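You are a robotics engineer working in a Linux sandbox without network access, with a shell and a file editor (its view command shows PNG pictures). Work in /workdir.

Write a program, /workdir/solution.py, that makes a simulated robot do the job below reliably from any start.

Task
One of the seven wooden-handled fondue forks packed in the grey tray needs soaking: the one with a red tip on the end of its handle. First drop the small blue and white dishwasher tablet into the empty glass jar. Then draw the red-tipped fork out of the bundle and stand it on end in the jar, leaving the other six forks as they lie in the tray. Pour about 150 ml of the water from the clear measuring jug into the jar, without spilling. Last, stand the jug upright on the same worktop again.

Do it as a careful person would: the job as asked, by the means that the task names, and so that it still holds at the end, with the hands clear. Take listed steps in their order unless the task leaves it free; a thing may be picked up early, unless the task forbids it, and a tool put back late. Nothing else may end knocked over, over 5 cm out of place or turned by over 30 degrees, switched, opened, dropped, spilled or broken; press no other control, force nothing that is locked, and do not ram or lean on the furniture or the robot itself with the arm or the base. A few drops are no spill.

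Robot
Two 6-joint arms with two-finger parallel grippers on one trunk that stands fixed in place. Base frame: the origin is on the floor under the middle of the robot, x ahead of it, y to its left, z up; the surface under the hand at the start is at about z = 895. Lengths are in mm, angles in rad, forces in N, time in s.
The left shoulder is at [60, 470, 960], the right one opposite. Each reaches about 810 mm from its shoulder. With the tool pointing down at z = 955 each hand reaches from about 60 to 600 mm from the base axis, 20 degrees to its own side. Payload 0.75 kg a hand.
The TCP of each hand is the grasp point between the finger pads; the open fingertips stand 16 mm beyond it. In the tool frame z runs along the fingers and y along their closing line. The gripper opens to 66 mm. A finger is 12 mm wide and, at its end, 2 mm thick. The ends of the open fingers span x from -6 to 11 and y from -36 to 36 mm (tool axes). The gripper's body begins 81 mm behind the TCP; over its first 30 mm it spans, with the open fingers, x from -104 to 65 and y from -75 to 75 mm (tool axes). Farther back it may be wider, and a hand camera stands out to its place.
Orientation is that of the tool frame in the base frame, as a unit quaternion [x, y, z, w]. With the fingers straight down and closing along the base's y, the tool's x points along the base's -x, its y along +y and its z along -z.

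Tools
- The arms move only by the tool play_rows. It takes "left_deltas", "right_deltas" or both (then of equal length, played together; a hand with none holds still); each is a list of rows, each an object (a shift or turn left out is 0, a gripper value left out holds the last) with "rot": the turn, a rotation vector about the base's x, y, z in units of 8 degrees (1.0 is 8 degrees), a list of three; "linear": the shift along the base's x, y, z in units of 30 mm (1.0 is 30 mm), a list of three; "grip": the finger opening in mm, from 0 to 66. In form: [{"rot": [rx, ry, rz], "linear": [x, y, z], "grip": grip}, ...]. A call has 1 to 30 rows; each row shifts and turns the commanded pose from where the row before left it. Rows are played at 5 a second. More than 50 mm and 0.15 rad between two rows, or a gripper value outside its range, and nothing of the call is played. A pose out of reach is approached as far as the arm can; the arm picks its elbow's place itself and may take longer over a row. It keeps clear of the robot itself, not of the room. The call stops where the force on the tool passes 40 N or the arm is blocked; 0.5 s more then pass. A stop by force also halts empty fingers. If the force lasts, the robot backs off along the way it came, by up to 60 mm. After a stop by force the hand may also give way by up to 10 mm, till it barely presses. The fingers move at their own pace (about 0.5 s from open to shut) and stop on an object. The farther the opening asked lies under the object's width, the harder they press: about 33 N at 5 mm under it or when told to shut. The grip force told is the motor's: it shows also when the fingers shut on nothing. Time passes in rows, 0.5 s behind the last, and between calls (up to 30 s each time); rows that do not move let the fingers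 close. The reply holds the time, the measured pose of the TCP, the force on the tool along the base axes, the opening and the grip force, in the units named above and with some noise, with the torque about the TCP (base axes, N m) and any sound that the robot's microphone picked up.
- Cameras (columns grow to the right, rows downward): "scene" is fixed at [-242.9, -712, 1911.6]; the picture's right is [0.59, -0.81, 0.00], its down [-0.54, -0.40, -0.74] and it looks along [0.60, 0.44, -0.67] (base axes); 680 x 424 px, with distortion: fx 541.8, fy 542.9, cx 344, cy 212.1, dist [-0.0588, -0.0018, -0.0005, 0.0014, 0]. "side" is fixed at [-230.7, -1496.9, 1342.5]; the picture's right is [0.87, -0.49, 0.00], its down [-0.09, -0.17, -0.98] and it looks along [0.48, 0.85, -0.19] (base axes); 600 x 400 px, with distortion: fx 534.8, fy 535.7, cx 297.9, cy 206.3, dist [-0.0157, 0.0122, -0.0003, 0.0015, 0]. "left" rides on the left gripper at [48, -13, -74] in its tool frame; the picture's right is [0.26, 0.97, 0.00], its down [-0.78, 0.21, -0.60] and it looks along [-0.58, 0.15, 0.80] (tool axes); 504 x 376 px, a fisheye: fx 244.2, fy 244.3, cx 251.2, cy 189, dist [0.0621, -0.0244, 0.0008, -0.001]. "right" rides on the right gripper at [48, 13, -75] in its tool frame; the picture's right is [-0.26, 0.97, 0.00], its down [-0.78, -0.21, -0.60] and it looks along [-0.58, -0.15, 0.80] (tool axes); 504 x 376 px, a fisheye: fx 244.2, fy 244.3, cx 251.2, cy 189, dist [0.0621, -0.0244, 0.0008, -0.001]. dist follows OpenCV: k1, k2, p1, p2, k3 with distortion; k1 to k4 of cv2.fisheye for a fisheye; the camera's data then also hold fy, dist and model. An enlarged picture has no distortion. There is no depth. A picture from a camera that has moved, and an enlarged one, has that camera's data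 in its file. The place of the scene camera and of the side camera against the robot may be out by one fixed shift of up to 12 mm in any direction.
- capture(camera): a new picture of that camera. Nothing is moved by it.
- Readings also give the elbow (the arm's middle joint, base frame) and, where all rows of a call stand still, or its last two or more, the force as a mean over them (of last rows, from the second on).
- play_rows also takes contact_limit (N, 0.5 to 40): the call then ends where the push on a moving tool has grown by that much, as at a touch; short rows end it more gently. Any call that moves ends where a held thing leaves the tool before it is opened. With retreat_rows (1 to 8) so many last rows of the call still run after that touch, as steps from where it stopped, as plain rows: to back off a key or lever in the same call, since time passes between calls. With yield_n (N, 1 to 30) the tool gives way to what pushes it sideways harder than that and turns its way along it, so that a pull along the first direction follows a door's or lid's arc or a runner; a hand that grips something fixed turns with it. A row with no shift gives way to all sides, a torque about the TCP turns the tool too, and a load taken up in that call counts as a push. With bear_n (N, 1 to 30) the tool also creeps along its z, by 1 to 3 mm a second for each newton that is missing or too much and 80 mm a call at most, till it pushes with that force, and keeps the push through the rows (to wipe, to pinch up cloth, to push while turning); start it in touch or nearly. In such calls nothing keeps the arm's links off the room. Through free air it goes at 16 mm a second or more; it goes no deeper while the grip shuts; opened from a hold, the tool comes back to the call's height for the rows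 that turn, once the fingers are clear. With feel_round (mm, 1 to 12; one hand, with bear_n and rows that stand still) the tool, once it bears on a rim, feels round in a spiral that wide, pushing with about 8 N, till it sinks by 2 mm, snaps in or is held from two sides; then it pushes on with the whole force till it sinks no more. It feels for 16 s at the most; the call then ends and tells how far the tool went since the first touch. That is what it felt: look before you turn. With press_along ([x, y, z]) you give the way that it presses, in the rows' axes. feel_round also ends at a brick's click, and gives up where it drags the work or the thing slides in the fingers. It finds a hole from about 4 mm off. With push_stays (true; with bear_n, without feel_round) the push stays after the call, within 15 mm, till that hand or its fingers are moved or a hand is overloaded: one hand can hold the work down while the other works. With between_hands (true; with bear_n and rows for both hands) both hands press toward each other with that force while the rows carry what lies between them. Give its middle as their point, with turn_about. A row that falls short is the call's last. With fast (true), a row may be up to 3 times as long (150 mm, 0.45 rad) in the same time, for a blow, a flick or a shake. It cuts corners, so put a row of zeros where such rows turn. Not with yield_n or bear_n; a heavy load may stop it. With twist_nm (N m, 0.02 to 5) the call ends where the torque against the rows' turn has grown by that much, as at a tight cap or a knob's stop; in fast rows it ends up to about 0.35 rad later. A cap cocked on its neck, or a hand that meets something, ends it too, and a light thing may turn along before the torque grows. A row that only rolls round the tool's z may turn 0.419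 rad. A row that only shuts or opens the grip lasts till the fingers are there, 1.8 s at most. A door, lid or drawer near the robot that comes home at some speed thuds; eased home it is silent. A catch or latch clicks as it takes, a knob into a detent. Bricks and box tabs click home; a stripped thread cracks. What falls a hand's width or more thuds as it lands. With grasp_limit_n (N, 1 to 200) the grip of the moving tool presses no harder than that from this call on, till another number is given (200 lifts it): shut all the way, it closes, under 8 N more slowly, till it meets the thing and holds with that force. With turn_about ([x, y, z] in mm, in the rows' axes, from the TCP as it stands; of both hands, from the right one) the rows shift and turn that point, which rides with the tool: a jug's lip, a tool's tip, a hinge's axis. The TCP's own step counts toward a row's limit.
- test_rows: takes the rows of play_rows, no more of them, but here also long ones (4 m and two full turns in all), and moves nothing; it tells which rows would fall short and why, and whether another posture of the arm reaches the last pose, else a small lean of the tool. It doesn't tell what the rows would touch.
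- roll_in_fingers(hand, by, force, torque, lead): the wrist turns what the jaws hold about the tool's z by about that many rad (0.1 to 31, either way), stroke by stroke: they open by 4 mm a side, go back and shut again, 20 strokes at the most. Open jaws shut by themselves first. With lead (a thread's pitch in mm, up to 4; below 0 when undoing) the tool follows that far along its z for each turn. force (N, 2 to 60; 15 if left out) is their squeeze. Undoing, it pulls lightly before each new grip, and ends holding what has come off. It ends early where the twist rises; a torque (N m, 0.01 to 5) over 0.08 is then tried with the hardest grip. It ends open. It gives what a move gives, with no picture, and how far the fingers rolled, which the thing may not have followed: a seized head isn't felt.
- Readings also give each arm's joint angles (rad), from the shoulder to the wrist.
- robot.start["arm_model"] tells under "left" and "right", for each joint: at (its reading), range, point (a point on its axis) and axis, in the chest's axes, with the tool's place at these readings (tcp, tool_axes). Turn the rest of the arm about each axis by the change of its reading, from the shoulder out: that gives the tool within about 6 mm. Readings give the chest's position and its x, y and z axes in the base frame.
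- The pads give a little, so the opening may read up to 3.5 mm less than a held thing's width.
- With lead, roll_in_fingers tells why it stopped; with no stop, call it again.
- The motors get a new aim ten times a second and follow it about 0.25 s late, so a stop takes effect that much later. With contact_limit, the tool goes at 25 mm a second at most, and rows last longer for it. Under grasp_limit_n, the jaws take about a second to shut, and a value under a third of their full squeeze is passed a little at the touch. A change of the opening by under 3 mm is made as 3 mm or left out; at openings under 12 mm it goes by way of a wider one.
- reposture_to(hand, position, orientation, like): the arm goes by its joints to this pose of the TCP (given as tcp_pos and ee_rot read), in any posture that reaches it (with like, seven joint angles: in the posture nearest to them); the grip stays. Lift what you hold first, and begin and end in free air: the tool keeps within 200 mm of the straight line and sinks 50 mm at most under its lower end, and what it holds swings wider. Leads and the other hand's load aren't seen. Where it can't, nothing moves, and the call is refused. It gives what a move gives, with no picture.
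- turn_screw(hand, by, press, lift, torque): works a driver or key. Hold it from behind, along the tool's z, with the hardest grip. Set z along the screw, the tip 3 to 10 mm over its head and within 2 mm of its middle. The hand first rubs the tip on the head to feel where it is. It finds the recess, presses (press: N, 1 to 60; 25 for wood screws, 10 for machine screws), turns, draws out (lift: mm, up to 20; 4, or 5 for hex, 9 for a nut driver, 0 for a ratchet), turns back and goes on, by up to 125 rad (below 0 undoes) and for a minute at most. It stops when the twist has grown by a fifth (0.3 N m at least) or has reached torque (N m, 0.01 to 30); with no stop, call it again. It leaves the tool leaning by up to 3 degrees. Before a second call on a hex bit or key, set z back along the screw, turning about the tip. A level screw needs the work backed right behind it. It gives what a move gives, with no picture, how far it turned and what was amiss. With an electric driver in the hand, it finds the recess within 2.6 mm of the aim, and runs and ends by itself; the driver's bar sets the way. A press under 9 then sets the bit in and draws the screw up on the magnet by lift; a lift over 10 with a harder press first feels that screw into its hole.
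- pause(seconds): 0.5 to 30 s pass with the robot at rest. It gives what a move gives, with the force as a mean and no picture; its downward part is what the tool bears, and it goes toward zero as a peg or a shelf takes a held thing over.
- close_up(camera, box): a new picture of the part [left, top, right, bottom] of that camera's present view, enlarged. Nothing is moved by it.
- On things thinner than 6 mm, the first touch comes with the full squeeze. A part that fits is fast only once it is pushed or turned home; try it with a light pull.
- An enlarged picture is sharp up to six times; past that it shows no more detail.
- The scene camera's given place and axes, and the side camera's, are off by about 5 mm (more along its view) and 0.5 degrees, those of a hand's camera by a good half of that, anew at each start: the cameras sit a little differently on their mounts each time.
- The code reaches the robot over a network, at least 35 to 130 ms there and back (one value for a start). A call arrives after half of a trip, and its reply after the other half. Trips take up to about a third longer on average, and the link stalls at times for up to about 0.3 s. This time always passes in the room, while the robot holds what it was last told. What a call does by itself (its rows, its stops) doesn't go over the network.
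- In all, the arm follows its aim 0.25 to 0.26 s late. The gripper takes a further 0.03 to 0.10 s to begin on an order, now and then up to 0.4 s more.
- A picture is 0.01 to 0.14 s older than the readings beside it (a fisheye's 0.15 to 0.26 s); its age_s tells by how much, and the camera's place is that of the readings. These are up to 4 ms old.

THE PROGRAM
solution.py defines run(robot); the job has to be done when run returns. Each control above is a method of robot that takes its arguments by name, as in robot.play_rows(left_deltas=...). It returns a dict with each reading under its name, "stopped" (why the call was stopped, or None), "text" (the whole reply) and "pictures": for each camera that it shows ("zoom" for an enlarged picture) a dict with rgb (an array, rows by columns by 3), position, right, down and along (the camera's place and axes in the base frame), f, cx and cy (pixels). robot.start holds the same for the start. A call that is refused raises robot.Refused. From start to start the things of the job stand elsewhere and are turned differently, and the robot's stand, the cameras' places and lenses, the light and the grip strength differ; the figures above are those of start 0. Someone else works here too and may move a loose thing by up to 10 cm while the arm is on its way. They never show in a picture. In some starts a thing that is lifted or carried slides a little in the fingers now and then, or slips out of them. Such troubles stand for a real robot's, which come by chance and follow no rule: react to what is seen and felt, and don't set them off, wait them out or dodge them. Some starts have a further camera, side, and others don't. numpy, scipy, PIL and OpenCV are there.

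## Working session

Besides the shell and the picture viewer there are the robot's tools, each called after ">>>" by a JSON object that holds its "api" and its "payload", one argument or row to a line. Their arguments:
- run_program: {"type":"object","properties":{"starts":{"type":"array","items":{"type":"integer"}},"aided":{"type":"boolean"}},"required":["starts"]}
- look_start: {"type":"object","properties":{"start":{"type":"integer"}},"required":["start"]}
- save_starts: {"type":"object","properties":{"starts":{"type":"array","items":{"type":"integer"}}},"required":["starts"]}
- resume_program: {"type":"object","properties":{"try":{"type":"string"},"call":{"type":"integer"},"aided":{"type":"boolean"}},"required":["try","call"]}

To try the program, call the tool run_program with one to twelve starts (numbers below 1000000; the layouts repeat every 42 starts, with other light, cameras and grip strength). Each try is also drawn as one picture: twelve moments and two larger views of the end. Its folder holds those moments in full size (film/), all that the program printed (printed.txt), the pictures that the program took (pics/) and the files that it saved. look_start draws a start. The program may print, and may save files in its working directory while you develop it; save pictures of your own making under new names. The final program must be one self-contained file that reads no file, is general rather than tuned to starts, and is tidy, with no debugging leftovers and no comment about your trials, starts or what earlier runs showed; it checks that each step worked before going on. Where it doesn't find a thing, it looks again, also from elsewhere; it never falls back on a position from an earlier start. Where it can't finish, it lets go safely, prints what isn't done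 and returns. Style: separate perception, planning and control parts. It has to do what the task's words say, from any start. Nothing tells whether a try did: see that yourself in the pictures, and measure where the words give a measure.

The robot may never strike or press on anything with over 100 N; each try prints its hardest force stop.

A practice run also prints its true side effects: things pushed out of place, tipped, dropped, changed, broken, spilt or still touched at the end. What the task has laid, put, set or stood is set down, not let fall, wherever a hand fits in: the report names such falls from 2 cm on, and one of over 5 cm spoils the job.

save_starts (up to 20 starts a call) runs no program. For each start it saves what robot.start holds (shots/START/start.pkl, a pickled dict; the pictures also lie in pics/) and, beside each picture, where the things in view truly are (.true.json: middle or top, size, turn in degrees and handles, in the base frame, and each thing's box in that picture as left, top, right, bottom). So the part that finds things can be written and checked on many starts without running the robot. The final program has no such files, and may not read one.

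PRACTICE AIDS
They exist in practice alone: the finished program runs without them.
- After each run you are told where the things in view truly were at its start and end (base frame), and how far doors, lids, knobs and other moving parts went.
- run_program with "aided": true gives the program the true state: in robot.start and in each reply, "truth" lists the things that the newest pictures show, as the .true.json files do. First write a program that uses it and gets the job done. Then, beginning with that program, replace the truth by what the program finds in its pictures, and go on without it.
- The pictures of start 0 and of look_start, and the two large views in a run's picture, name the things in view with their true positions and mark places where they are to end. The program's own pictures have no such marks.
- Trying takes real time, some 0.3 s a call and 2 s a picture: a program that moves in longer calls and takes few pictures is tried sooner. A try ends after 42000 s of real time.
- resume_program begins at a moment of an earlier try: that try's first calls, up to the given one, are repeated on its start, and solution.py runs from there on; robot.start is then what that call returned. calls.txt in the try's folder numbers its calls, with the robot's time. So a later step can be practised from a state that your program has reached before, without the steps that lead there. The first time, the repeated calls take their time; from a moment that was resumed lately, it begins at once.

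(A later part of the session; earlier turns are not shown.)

View /workdir/runs/055_start1233/film.png

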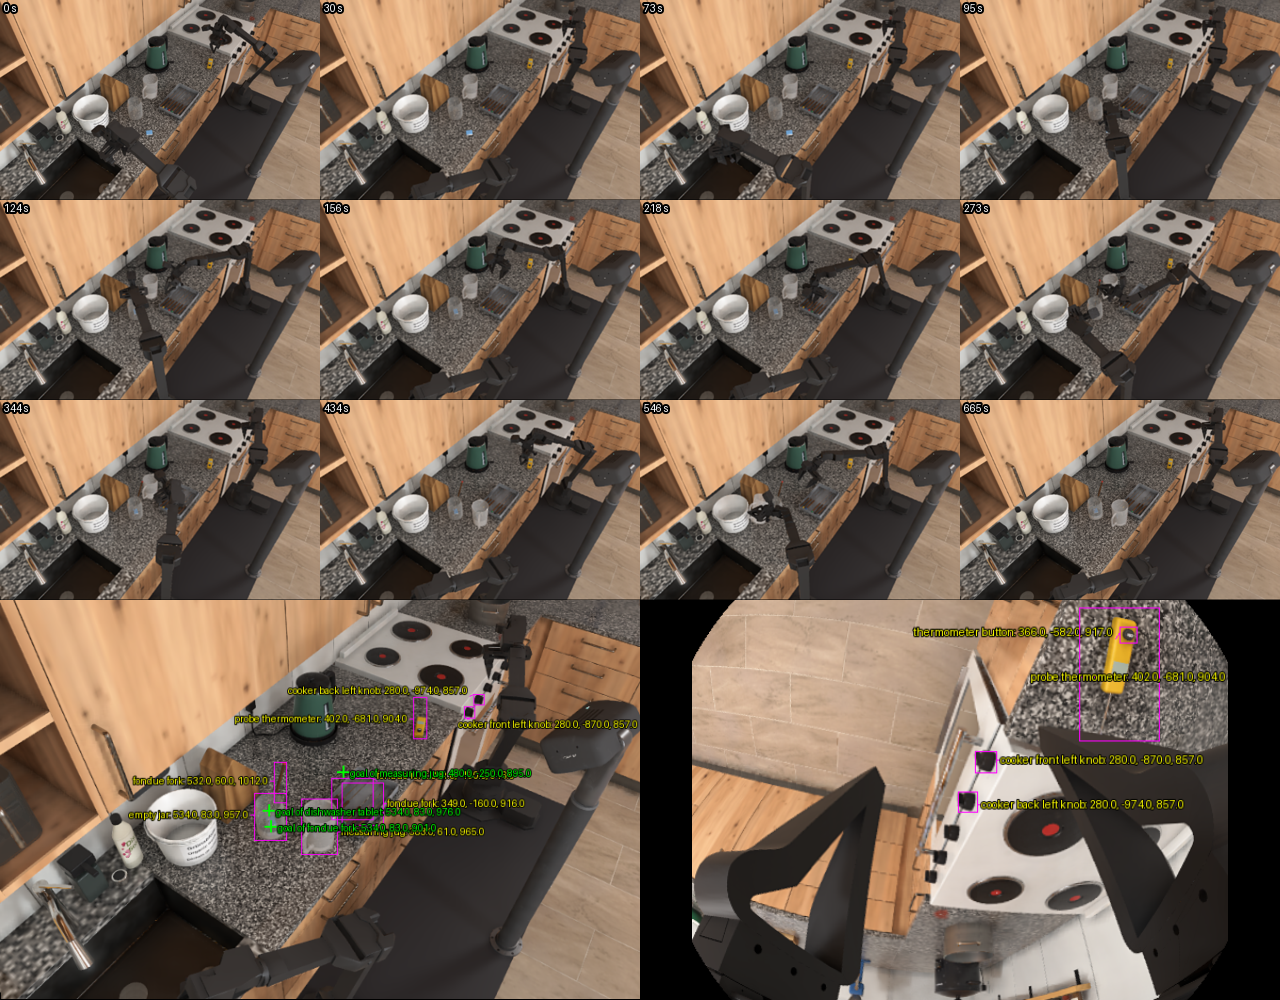

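```bash
cd /workdir && cmp solution.py out/solution_056.py && grep -c "DBG\|pickle" solution.py; md5sum solution.py; ls runs | grep -E "start13[0-9][0-9]$"
```

```text
0
91c6a3f56b3746f83b69cda6dec54b45  solution.py
055_start1300
```

>>> {"api": "run_program", "payload": {
  "starts": [1303,1316,1318,1321,1323,1331]
}}

```text
start 1303: the program ran to its end; ended at 758 s after 454 calls; force stops 0; side effects: none; picture: runs/056_start1303/film.png
truly, at the start (base frame, mm): dishwasher tablet middle [395.0, 9.0, 902.0], turned -46.0 degrees; empty jar middle [499.0, 21.0, 957.0], turned 119.0 degrees; fondue fork middle [370.0, -240.0, 916.0], turned -90.0 degrees; empty jar top [499.0, 21.0, 901.0], turned 119.0 degrees; measuring jug middle [636.0, -216.0, 965.0], turned -118.0 degrees; right worktop top [480.0, -350.0, 895.0], turned -90.0 degrees; fondue fork middle [349.0, -240.0, 916.0], turned -90.0 degrees; fondue fork middle [391.0, -240.0, 916.0], turned -90.0 degrees; thermometer button middle [366.0, -682.0, 917.0], slid to -0.0 (shut 0.0, open 5.0); fork tray middle [370.0, -243.0, 910.0], turned 0.0 degrees; probe thermometer middle [402.0, -781.0, 904.0], turned -160.0 degrees; fondue fork middle [307.0, -240.0, 916.0], turned -90.0 degrees; fondue fork middle [328.0, -240.0, 916.0], turned -90.0 degrees; fondue fork middle [412.0, -240.0, 916.0], turned -90.0 degrees; kettle switch middle [603.0, -538.0, 933.0], turned to 0.0 degrees (shut 0.0, open 14.0); fondue fork middle [433.0, -240.0, 916.0], turned -90.0 degrees
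truly, at the end (base frame, mm): dishwasher tablet middle [501.0, 31.0, 908.0], turned 45.0 degrees; empty jar middle [499.0, 21.0, 957.0], turned 119.0 degrees; fondue fork middle [487.0, 43.0, 1008.0], turned -62.0 degrees; empty jar top [499.0, 21.0, 901.0], turned 119.0 degrees; measuring jug middle [611.0, -252.0, 965.0], turned 43.0 degrees; right worktop top [480.0, -350.0, 895.0], turned -90.0 degrees; fondue fork middle [349.0, -239.0, 916.0], turned -90.0 degrees; fondue fork middle [392.0, -239.0, 916.0], turned -90.0 degrees; thermometer button middle [366.0, -682.0, 917.0], slid to -0.0 (shut 0.0, open 5.0); probe thermometer middle [402.0, -781.0, 904.0], turned -160.0 degrees; cooker front left knob middle [280.0, -970.0, 857.0], turned to 180.0 degrees (shut 180.0, open 0.0)
truly, parts that move: thermometer button slides from 0 (shut) to 5 (open) mm: -0 at the start, -0 to -0 on the way, -0 at the end; kettle switch turns from 0 (shut) to 14 (open) degrees: 0 at the start, 0 to 0 on the way, 0 at the end; tap spout turns from -25 (shut) to 55 (open) degrees: 0 at the start, 0 to 0 on the way, 0 at the end; cooker front left knob turns from 180 (shut) to 0 (open) degrees: 180 at the start, 180 to 180 on the way, 180 at the end; kettle lid turns from 0 (shut) to 82 (open) degrees: -0 at the start, -0 to -0 on the way, -0 at the end; top cutlery drawer slides from 0 (shut) to 410 (open) mm: 0 at the start, 0 to 0 on the way, 0 at the end; kitchen tap lever turns from 0 (shut) to 32 (open) degrees: -0 at the start, -0 to -0 on the way, -0 at the end; soap pump slides from 0 (shut) to 12 (open) mm: -0 at the start, -0 to -0 on the way, -0 at the end
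Done: the tablet and the fork are in the jar, with about 134 ml of water.

start 1316: the program ran to its end; ended at 756 s after 458 calls; force stops 0; side effects: none; picture: runs/056_start1316/film.png
truly, at the start (base frame, mm): dishwasher tablet middle [297.0, 175.0, 902.0], turned 167.0 degrees; empty jar middle [485.0, 12.0, 957.0], turned -14.0 degrees; fondue fork middle [320.0, -156.0, 916.0], turned -90.0 degrees; empty jar top [485.0, 12.0, 901.0], turned -14.0 degrees; measuring jug middle [521.0, -151.0, 965.0], turned -92.0 degrees; right worktop top [430.0, -300.0, 895.0], turned -90.0 degrees; fondue fork middle [299.0, -156.0, 916.0], turned -90.0 degrees; fondue fork middle [341.0, -156.0, 916.0], turned -90.0 degrees; thermometer button middle [316.0, -632.0, 917.0], slid to -0.0 (shut 0.0, open 5.0); probe thermometer middle [352.0, -731.0, 904.0], turned -160.0 degrees; kettle switch middle [553.0, -488.0, 933.0], turned to 0.0 degrees (shut 0.0, open 14.0); kettle lid middle [651.0, -435.0, 1110.0], turned to -0.0 degrees (shut 0.0, open 82.0); tap spout middle [605.0, 640.0, 1033.0], turned to 0.0 degrees (shut -25.0, open 55.0); kettle middle [650.0, -463.0, 1009.0], turned -90.0 degrees; top utensil drawer middle [445.0, -555.0, 796.0], slid to 0.0 (shut 0.0, open 410.0); fork tray middle [320.0, -159.0, 910.0], turned 0.0 degrees
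truly, at the end (base frame, mm): dishwasher tablet middle [490.0, 15.0, 908.0], turned 57.0 degrees; empty jar middle [485.0, 11.0, 957.0], turned -14.0 degrees; fondue fork middle [510.0, 7.0, 1008.0], turned 168.0 degrees; empty jar top [485.0, 11.0, 901.0], turned -14.0 degrees; measuring jug middle [328.0, 47.0, 965.0], turned -51.0 degrees; right worktop top [430.0, -300.0, 895.0], turned -90.0 degrees; fondue fork middle [298.0, -157.0, 916.0], turned -90.0 degrees; fondue fork middle [342.0, -156.0, 916.0], turned -90.0 degrees; thermometer button middle [316.0, -632.0, 917.0], slid to -0.0 (shut 0.0, open 5.0); probe thermometer middle [352.0, -731.0, 904.0], turned -160.0 degrees; cooker front left knob middle [230.0, -920.0, 857.0], turned to 180.0 degrees (shut 180.0, open 0.0)
truly, parts that move: thermometer button slides from 0 (shut) to 5 (open) mm: -0 at the start, -0 to -0 on the way, -0 at the end; kettle switch turns from 0 (shut) to 14 (open) degrees: 0 at the start, 0 to 0 on the way, 0 at the end; kettle lid turns from 0 (shut) to 82 (open) degrees: -0 at the start, -0 to -0 on the way, -0 at the end; tap spout turns from -25 (shut) to 55 (open) degrees: 0 at the start, 0 to 0 on the way, 0 at the end; top utensil drawer slides from 0 (shut) to 410 (open) mm: 0 at the start, 0 to 0 on the way, 0 at the end; cooker front left knob turns from 180 (shut) to 0 (open) degrees: 180 at the start, 180 to 180 on the way, 180 at the end; kitchen tap lever turns from 0 (shut) to 32 (open) degrees: -0 at the start, -0 to -0 on the way, -0 at the end; top cutlery drawer slides from 0 (shut) to 410 (open) mm: 0 at the start, 0 to 0 on the way, 0 at the end
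While dropping the tablet into the jar: the tablet has been moved.
Done: the tablet and the fork are in the jar, with about 149 ml of water.

start 1318: the program ran to its end; ended at 670 s after 403 calls; force stops 0; side effects: none; picture: runs/056_start1318/film.png
truly, at the start (base frame, mm): dishwasher tablet middle [314.0, -16.0, 902.0], turned 97.0 degrees; empty jar middle [373.0, 139.0, 957.0], turned -23.0 degrees; fondue fork middle [366.0, -177.0, 916.0], turned -90.0 degrees; empty jar top [373.0, 139.0, 901.0], turned -23.0 degrees; measuring jug middle [584.0, -212.0, 965.0], turned 32.0 degrees; right worktop top [430.0, -350.0, 895.0], turned -90.0 degrees; fondue fork middle [345.0, -177.0, 916.0], turned -90.0 degrees; fondue fork middle [387.0, -177.0, 916.0], turned -90.0 degrees; thermometer button middle [316.0, -682.0, 917.0], slid to -0.0 (shut 0.0, open 5.0); kettle switch middle [553.0, -538.0, 933.0], turned to 0.0 degrees (shut 0.0, open 14.0); tap spout middle [605.0, 590.0, 1033.0], turned to 0.0 degrees (shut -25.0, open 55.0); kettle lid middle [651.0, -485.0, 1110.0], turned to -0.0 degrees (shut 0.0, open 82.0); probe thermometer middle [352.0, -781.0, 904.0], turned -160.0 degrees; fork tray middle [366.0, -180.0, 910.0], turned 0.0 degrees; kettle middle [650.0, -513.0, 1009.0], turned -90.0 degrees; top utensil drawer middle [445.0, -605.0, 796.0], slid to 0.0 (shut 0.0, open 410.0)
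truly, at the end (base frame, mm): dishwasher tablet middle [374.0, 151.0, 908.0], turned 161.0 degrees; empty jar middle [373.0, 139.0, 957.0], turned -23.0 degrees; fondue fork middle [397.0, 137.0, 1011.0], turned 177.0 degrees; empty jar top [373.0, 139.0, 901.0], turned -23.0 degrees; measuring jug middle [471.0, -8.0, 965.0], turned 55.0 degrees; right worktop top [430.0, -350.0, 895.0], turned -90.0 degrees; fondue fork middle [344.0, -182.0, 916.0], turned -90.0 degrees; fondue fork middle [386.0, -185.0, 916.0], turned -90.0 degrees; thermometer button middle [316.0, -682.0, 917.0], slid to -0.0 (shut 0.0, open 5.0); probe thermometer middle [352.0, -781.0, 904.0], turned -160.0 degrees; cooker front left knob middle [230.0, -970.0, 857.0], turned to 180.0 degrees (shut 180.0, open 0.0)
truly, parts that move: thermometer button slides from 0 (shut) to 5 (open) mm: -0 at the start, -0 to -0 on the way, -0 at the end; kettle switch turns from 0 (shut) to 14 (open) degrees: 0 at the start, 0 to 0 on the way, 0 at the end; tap spout turns from -25 (shut) to 55 (open) degrees: 0 at the start, 0 to 0 on the way, 0 at the end; kettle lid turns from 0 (shut) to 82 (open) degrees: -0 at the start, -0 to -0 on the way, -0 at the end; top utensil drawer slides from 0 (shut) to 410 (open) mm: 0 at the start, 0 to 0 on the way, 0 at the end; cooker front left knob turns from 180 (shut) to 0 (open) degrees: 180 at the start, 180 to 180 on the way, 180 at the end; kitchen tap lever turns from 0 (shut) to 32 (open) degrees: -0 at the start, -0 to -0 on the way, -0 at the end; top cutlery drawer slides from 0 (shut) to 410 (open) mm: 0 at the start, 0 to 0 on the way, 0 at the end
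Done: the tablet and the fork are in the jar, with about 144 ml of water.

start 1321: the program ran to its end; ended at 834 s after 468 calls; force stops 0; side effects: none; picture: runs/056_start1321/film.png
truly, at the start (base frame, mm): dishwasher tablet middle [290.0, 180.0, 902.0], turned 158.0 degrees; empty jar middle [390.0, 229.0, 957.0], turned -90.0 degrees; fondue fork middle [320.0, 22.0, 916.0], turned -90.0 degrees; empty jar top [390.0, 229.0, 901.0], turned -90.0 degrees; measuring jug middle [510.0, -17.0, 965.0], turned -162.0 degrees; right worktop top [430.0, -300.0, 895.0], turned -90.0 degrees; fondue fork middle [299.0, 22.0, 916.0], turned -90.0 degrees; fondue fork middle [341.0, 22.0, 916.0], turned -90.0 degrees; thermometer button middle [316.0, -632.0, 917.0], slid to -0.0 (shut 0.0, open 5.0); probe thermometer middle [352.0, -731.0, 904.0], turned -160.0 degrees; kettle switch middle [553.0, -488.0, 933.0], turned to 0.0 degrees (shut 0.0, open 14.0); kettle lid middle [651.0, -435.0, 1110.0], turned to -0.0 degrees (shut 0.0, open 82.0); tap spout middle [605.0, 640.0, 1033.0], turned to 0.0 degrees (shut -25.0, open 55.0); kettle middle [650.0, -463.0, 1009.0], turned -90.0 degrees; top utensil drawer middle [445.0, -555.0, 796.0], slid to 0.0 (shut 0.0, open 410.0); kettle base middle [650.0, -432.0, 906.0], turned -90.0 degrees
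truly, at the end (base frame, mm): dishwasher tablet middle [373.0, 235.0, 919.0], turned -129.0 degrees; empty jar middle [390.0, 230.0, 957.0], turned -90.0 degrees; fondue fork middle [389.0, 204.0, 1008.0], turned 89.0 degrees; empty jar top [390.0, 230.0, 901.0], turned -90.0 degrees; measuring jug middle [495.0, -3.0, 965.0], turned -101.0 degrees; right worktop top [430.0, -300.0, 895.0], turned -90.0 degrees; fondue fork middle [297.0, 22.0, 916.0], turned -90.0 degrees; fondue fork middle [341.0, 22.0, 916.0], turned -90.0 degrees; thermometer button middle [316.0, -632.0, 917.0], slid to -0.0 (shut 0.0, open 5.0); probe thermometer middle [352.0, -731.0, 904.0], turned -160.0 degrees; cooker front left knob middle [230.0, -920.0, 857.0], turned to 180.0 degrees (shut 180.0, open 0.0)
truly, parts that move: thermometer button slides from 0 (shut) to 5 (open) mm: -0 at the start, -0 to -0 on the way, -0 at the end; kettle switch turns from 0 (shut) to 14 (open) degrees: 0 at the start, 0 to 0 on the way, 0 at the end; kettle lid turns from 0 (shut) to 82 (open) degrees: -0 at the start, -0 to -0 on the way, -0 at the end; tap spout turns from -25 (shut) to 55 (open) degrees: 0 at the start, 0 to 0 on the way, 0 at the end; top utensil drawer slides from 0 (shut) to 410 (open) mm: 0 at the start, 0 to 0 on the way, 0 at the end; cooker front left knob turns from 180 (shut) to 0 (open) degrees: 180 at the start, 180 to 180 on the way, 180 at the end; kitchen tap lever turns from 0 (shut) to 32 (open) degrees: -0 at the start, -0 to -0 on the way, -0 at the end; top cutlery drawer slides from 0 (shut) to 410 (open) mm: 0 at the start, 0 to 0 on the way, 0 at the end
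While pouring the water: the left arm finds no free way.
Done: the tablet and the fork are in the jar, with about 163 ml of water.

start 1323: the program ran to its end; ended at 681 s after 400 calls; force stops 0; side effects: none; picture: runs/056_start1323/film.png
truly, at the start (base frame, mm): dishwasher tablet middle [252.0, -182.0, 902.0], turned -97.0 degrees; empty jar middle [340.0, -58.0, 957.0], turned -134.0 degrees; fondue fork middle [320.0, -361.0, 916.0], turned -90.0 degrees; empty jar top [340.0, -58.0, 901.0], turned -134.0 degrees; measuring jug middle [603.0, -239.0, 965.0], turned 172.0 degrees; right worktop top [430.0, -350.0, 895.0], turned -90.0 degrees; fondue fork middle [299.0, -361.0, 916.0], turned -90.0 degrees; fondue fork middle [341.0, -361.0, 916.0], turned -90.0 degrees; fondue fork middle [278.0, -361.0, 916.0], turned -90.0 degrees; fondue fork middle [257.0, -361.0, 916.0], turned -90.0 degrees; fondue fork middle [362.0, -361.0, 916.0], turned -90.0 degrees; fondue fork middle [383.0, -361.0, 916.0], turned -90.0 degrees; fork tray middle [320.0, -364.0, 910.0], turned 0.0 degrees; tap spout middle [605.0, 590.0, 1033.0], turned to 0.0 degrees (shut -25.0, open 55.0); kettle lid middle [650.0, -486.0, 1110.0], turned to -0.0 degrees (shut 0.0, open 82.0); kitchen tap lever middle [714.0, 551.0, 1085.0], turned to -0.0 degrees (shut 0.0, open 32.0)
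truly, at the end (base frame, mm): dishwasher tablet middle [356.0, -49.0, 908.0], turned 33.0 degrees; empty jar middle [340.0, -58.0, 957.0], turned -134.0 degrees; fondue fork middle [334.0, -34.0, 1008.0], turned -75.0 degrees; empty jar top [340.0, -58.0, 901.0], turned -134.0 degrees; measuring jug middle [571.0, -258.0, 965.0], turned 72.0 degrees; right worktop top [430.0, -350.0, 895.0], turned -90.0 degrees; fondue fork middle [293.0, -362.0, 916.0], turned -88.0 degrees; fondue fork middle [342.0, -361.0, 916.0], turned -90.0 degrees; thermometer button middle [316.0, -682.0, 917.0], slid to -0.0 (shut 0.0, open 5.0); probe thermometer middle [352.0, -781.0, 904.0], turned -160.0 degrees; cooker front left knob middle [230.0, -970.0, 857.0], turned to 180.0 degrees (shut 180.0, open 0.0)
truly, parts that move: tap spout turns from -25 (shut) to 55 (open) degrees: 0 at the start, 0 to 0 on the way, 0 at the end; kettle lid turns from 0 (shut) to 82 (open) degrees: -0 at the start, -0 to -0 on the way, -0 at the end; kitchen tap lever turns from 0 (shut) to 32 (open) degrees: -0 at the start, -0 to -0 on the way, -0 at the end; thermometer button slides from 0 (shut) to 5 (open) mm: -0 at the start, -0 to -0 on the way, -0 at the end; cooker front left knob turns from 180 (shut) to 0 (open) degrees: 180 at the start, 180 to 180 on the way, 180 at the end; kettle switch turns from 0 (shut) to 14 (open) degrees: 0 at the start, 0 to 0 on the way, 0 at the end; top cutlery drawer slides from 0 (shut) to 410 (open) mm: 0 at the start, 0 to 0 on the way, 0 at the end; soap pump slides from 0 (shut) to 12 (open) mm: -0 at the start, -0 to -0 on the way, -0 at the end
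Done: the tablet and the fork are in the jar, with about 144 ml of water.

start 1331: the program ran to its end; ended at 692 s after 411 calls; force stops 2, the hardest at 40 N; side effects: none; picture: runs/056_start1331/film.png
truly, at the start (base frame, mm): dishwasher tablet middle [364.0, 193.0, 902.0], turned 133.0 degrees; empty jar middle [490.0, 223.0, 957.0], turned -90.0 degrees; fondue fork middle [420.0, 16.0, 916.0], turned -90.0 degrees; empty jar top [490.0, 223.0, 901.0], turned -90.0 degrees; measuring jug middle [612.0, 10.0, 965.0], turned 6.0 degrees; right worktop top [530.0, -300.0, 895.0], turned -90.0 degrees; fondue fork middle [399.0, 16.0, 916.0], turned -90.0 degrees; fondue fork middle [441.0, 16.0, 916.0], turned -90.0 degrees; thermometer button middle [416.0, -632.0, 917.0], slid to -0.0 (shut 0.0, open 5.0); probe thermometer middle [452.0, -731.0, 904.0], turned -160.0 degrees; kettle switch middle [653.0, -488.0, 933.0], turned to 0.0 degrees (shut 0.0, open 14.0); top utensil drawer middle [545.0, -555.0, 796.0], slid to 0.0 (shut 0.0, open 410.0)
truly, at the end (base frame, mm): dishwasher tablet middle [498.0, 230.0, 914.0], turned -107.0 degrees; empty jar middle [490.0, 223.0, 957.0], turned -90.0 degrees; fondue fork middle [512.0, 235.0, 1008.0], turned -152.0 degrees; empty jar top [490.0, 223.0, 901.0], turned -90.0 degrees; measuring jug middle [552.0, 6.0, 965.0], turned 6.0 degrees; right worktop top [530.0, -300.0, 895.0], turned -90.0 degrees; fondue fork middle [397.0, 16.0, 916.0], turned -90.0 degrees; fondue fork middle [442.0, 16.0, 916.0], turned -90.0 degrees; thermometer button middle [416.0, -632.0, 917.0], slid to -0.0 (shut 0.0, open 5.0); probe thermometer middle [452.0, -731.0, 904.0], turned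 -160.0 degrees; cooker front left knob middle [330.0, -920.0, 857.0], turned to 180.0 degrees (shut 180.0, open 0.0)
truly, parts that move: thermometer button slides from 0 (shut) to 5 (open) mm: -0 at the start, -0 to -0 on the way, -0 at the end; kettle switch turns from 0 (shut) to 14 (open) degrees: 0 at the start, 0 to 0 on the way, 0 at the end; top utensil drawer slides from 0 (shut) to 410 (open) mm: 0 at the start, 0 to 0 on the way, 0 at the end; cooker front left knob turns from 180 (shut) to 0 (open) degrees: 180 at the start, 180 to 180 on the way, 180 at the end; kettle lid turns from 0 (shut) to 82 (open) degrees: -0 at the start, -0 to -0 on the way, -0 at the end; top cutlery drawer slides from 0 (shut) to 410 (open) mm: 0 at the start, 0 to 0 on the way, 0 at the end; tap spout turns from -25 (shut) to 55 (open) degrees: 0 at the start, 0 to 0 on the way, 0 at the end; compost bucket handle turns from 0 (shut) to 170 (open) degrees: -0 at the start, -0 to -0 on the way, -0 at the end
While pouring the water: the left arm was stopped in row 9 (left hand): the force on the tool passed its limit at 40 N (the readings are from after the stop); the commanded pose is now the measured one.
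Done: the tablet and the fork are in the jar, with about 158 ml of water.
```

```bash
cd /workdir && cmp solution.py out/solution_056.py && md5sum solution.py && wc -l solution.py && ls runs | tail -15
```

```text
91c6a3f56b3746f83b69cda6dec54b45  solution.py
2533 solution.py
054_start39
054_start40
054_start5
055_start1233
055_start1270
055_start1277
055_start1285
055_start1296
055_start1300
056_start1303
056_start1316
056_start1318
056_start1321
056_start1323
056_start1331
```

View /workdir/runs/056_start1331/film.png

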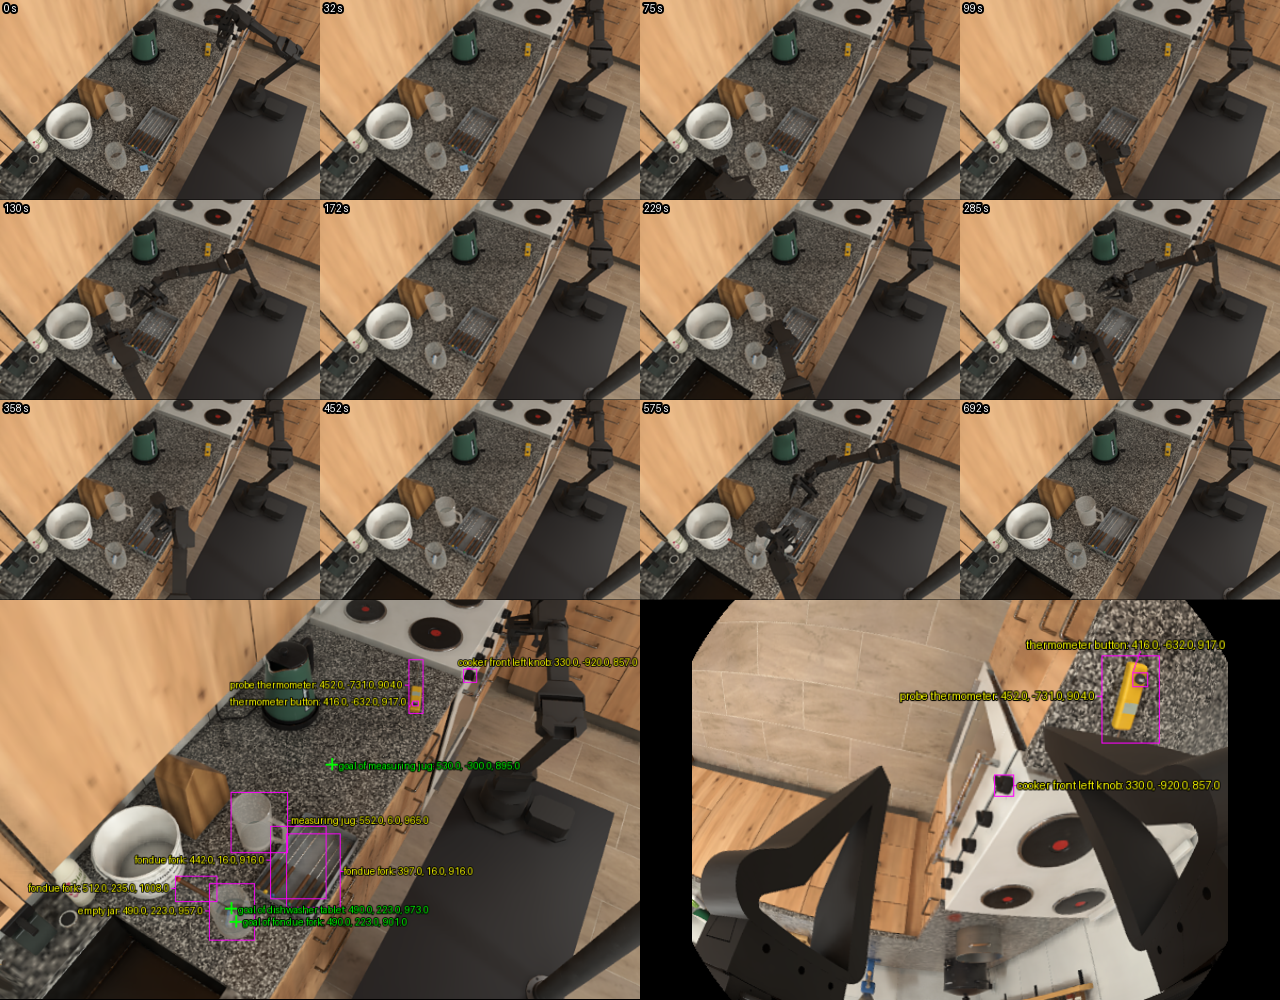

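```bash
cd /workdir && ls runs/056_start1331 && cat runs/056_start1331/printed.txt && wc -l runs/056_start1331/calls.txt && grep -n -i -E "stop|force" runs/056_start1331/calls.txt | head -20
```

```text
calls.txt
film
film.png
pics
printed.txt
solution.py
While pouring the water: the left arm was stopped in row 9 (left hand): the force on the tool passed its limit at 40 N (the readings are from after the stop); the commanded pose is now the measured one.
Done: the tablet and the fork are in the jar, with about 158 ml of water.
411 runs/056_start1331/calls.txt
```

```bash
cd /workdir && sed -n 255,345p runs/056_start1331/calls.txt | cut -c1-220; ls runs/056_start1331/pics | tail -60
```

```text
255 453.9 s close_up
256 454.1 s close_up
257 454.2 s close_up
258 454.3 s close_up
259 454.5 s close_up
260 458.6 s play_rows
261 459.7 s pause
262 459.8 s capture
263 462.3 s play_rows
264 463.4 s pause
265 463.5 s capture
266 466.8 s play_rows
267 467.9 s pause
268 468.2 s capture
269 471.6 s play_rows
270 472.8 s pause
271 472.9 s capture
272 479.0 s play_rows
273 483.0 s play_rows
274 484.1 s pause
275 484.2 s capture
276 486.8 s play_rows
277 487.9 s pause
278 488.0 s capture
279 491.3 s play_rows
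280 492.5 s pause
281 492.6 s capture
282 496.1 s play_rows
283 497.2 s pause
284 497.3 s capture
285 503.4 s play_rows
286 517.7 s play_rows
287 522.1 s play_rows
288 523.2 s pause
289 523.4 s capture
290 523.5 s close_up
291 523.6 s close_up
292 525.5 s play_rows
293 526.5 s play_rows
294 528.4 s play_rows
295 530.3 s play_rows
296 531.3 s play_rows
297 532.4 s pause
298 532.5 s capture
299 532.7 s close_up
300 532.8 s close_up
301 534.7 s play_rows
302 536.5 s play_rows
303 537.7 s play_rows
304 539.0 s play_rows
305 540.0 s play_rows
306 542.2 s play_rows
307 544.8 s play_rows
308 545.9 s pause
309 546.0 s capture
310 546.2 s close_up
311 546.3 s close_up
312 550.4 s play_rows
313 556.8 s play_rows
314 557.9 s pause
315 558.0 s capture
316 558.4 s close_up
317 558.5 s close_up
318 559.8 s pause
319 559.9 s capture
320 560.3 s close_up
321 560.4 s close_up
322 562.3 s play_rows
323 563.3 s play_rows
324 566.5 s play_rows
325 567.7 s pause
326 567.8 s capture
327 568.2 s close_up
328 568.3 s close_up
329 569.4 s play_rows
330 572.0 s play_rows
331 573.1 s pause
332 573.2 s capture
333 573.7 s close_up
334 573.9 s close_up
335 574.9 s play_rows
336 577.0 s play_rows
337 578.1 s pause
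338 578.2 s capture
339 578.8 s close_up
340 578.9 s close_up
341 581.1 s pause
342 581.2 s capture
343 581.6 s close_up
344 581.7 s close_up
345 582.8 s play_rows
373_zoom.json
373_zoom.png
378_right.json
378_right.png
379_zoom.json
379_zoom.png
380_zoom.json
380_zoom.png
382_right.json
382_right.png
383_zoom.json
383_zoom.png
384_zoom.json
384_zoom.png
391_right.json
391_right.png
392_zoom.json
392_zoom.png
393_zoom.json
393_zoom.png
396_right.json
396_right.png
397_zoom.json
397_zoom.png
398_zoom.json
398_zoom.png
403_left.json
403_left.png
404_zoom.json
404_zoom.png
405_zoom.json
405_zoom.png
422_zoom.json
422_zoom.png
423_zoom.json
423_zoom.png
424_zoom.json
424_zoom.png
425_zoom.json
425_zoom.png
426_zoom.json
426_zoom.png
427_zoom.json
427_zoom.png
430_right.json
430_right.png
433_right.json
433_right.png
436_right.json
436_right.png
439_right.json
439_right.png
443_left.json
443_left.png
447_left.json
447_left.png
450_left.json
450_left.png
453_left.json
453_left.png
```

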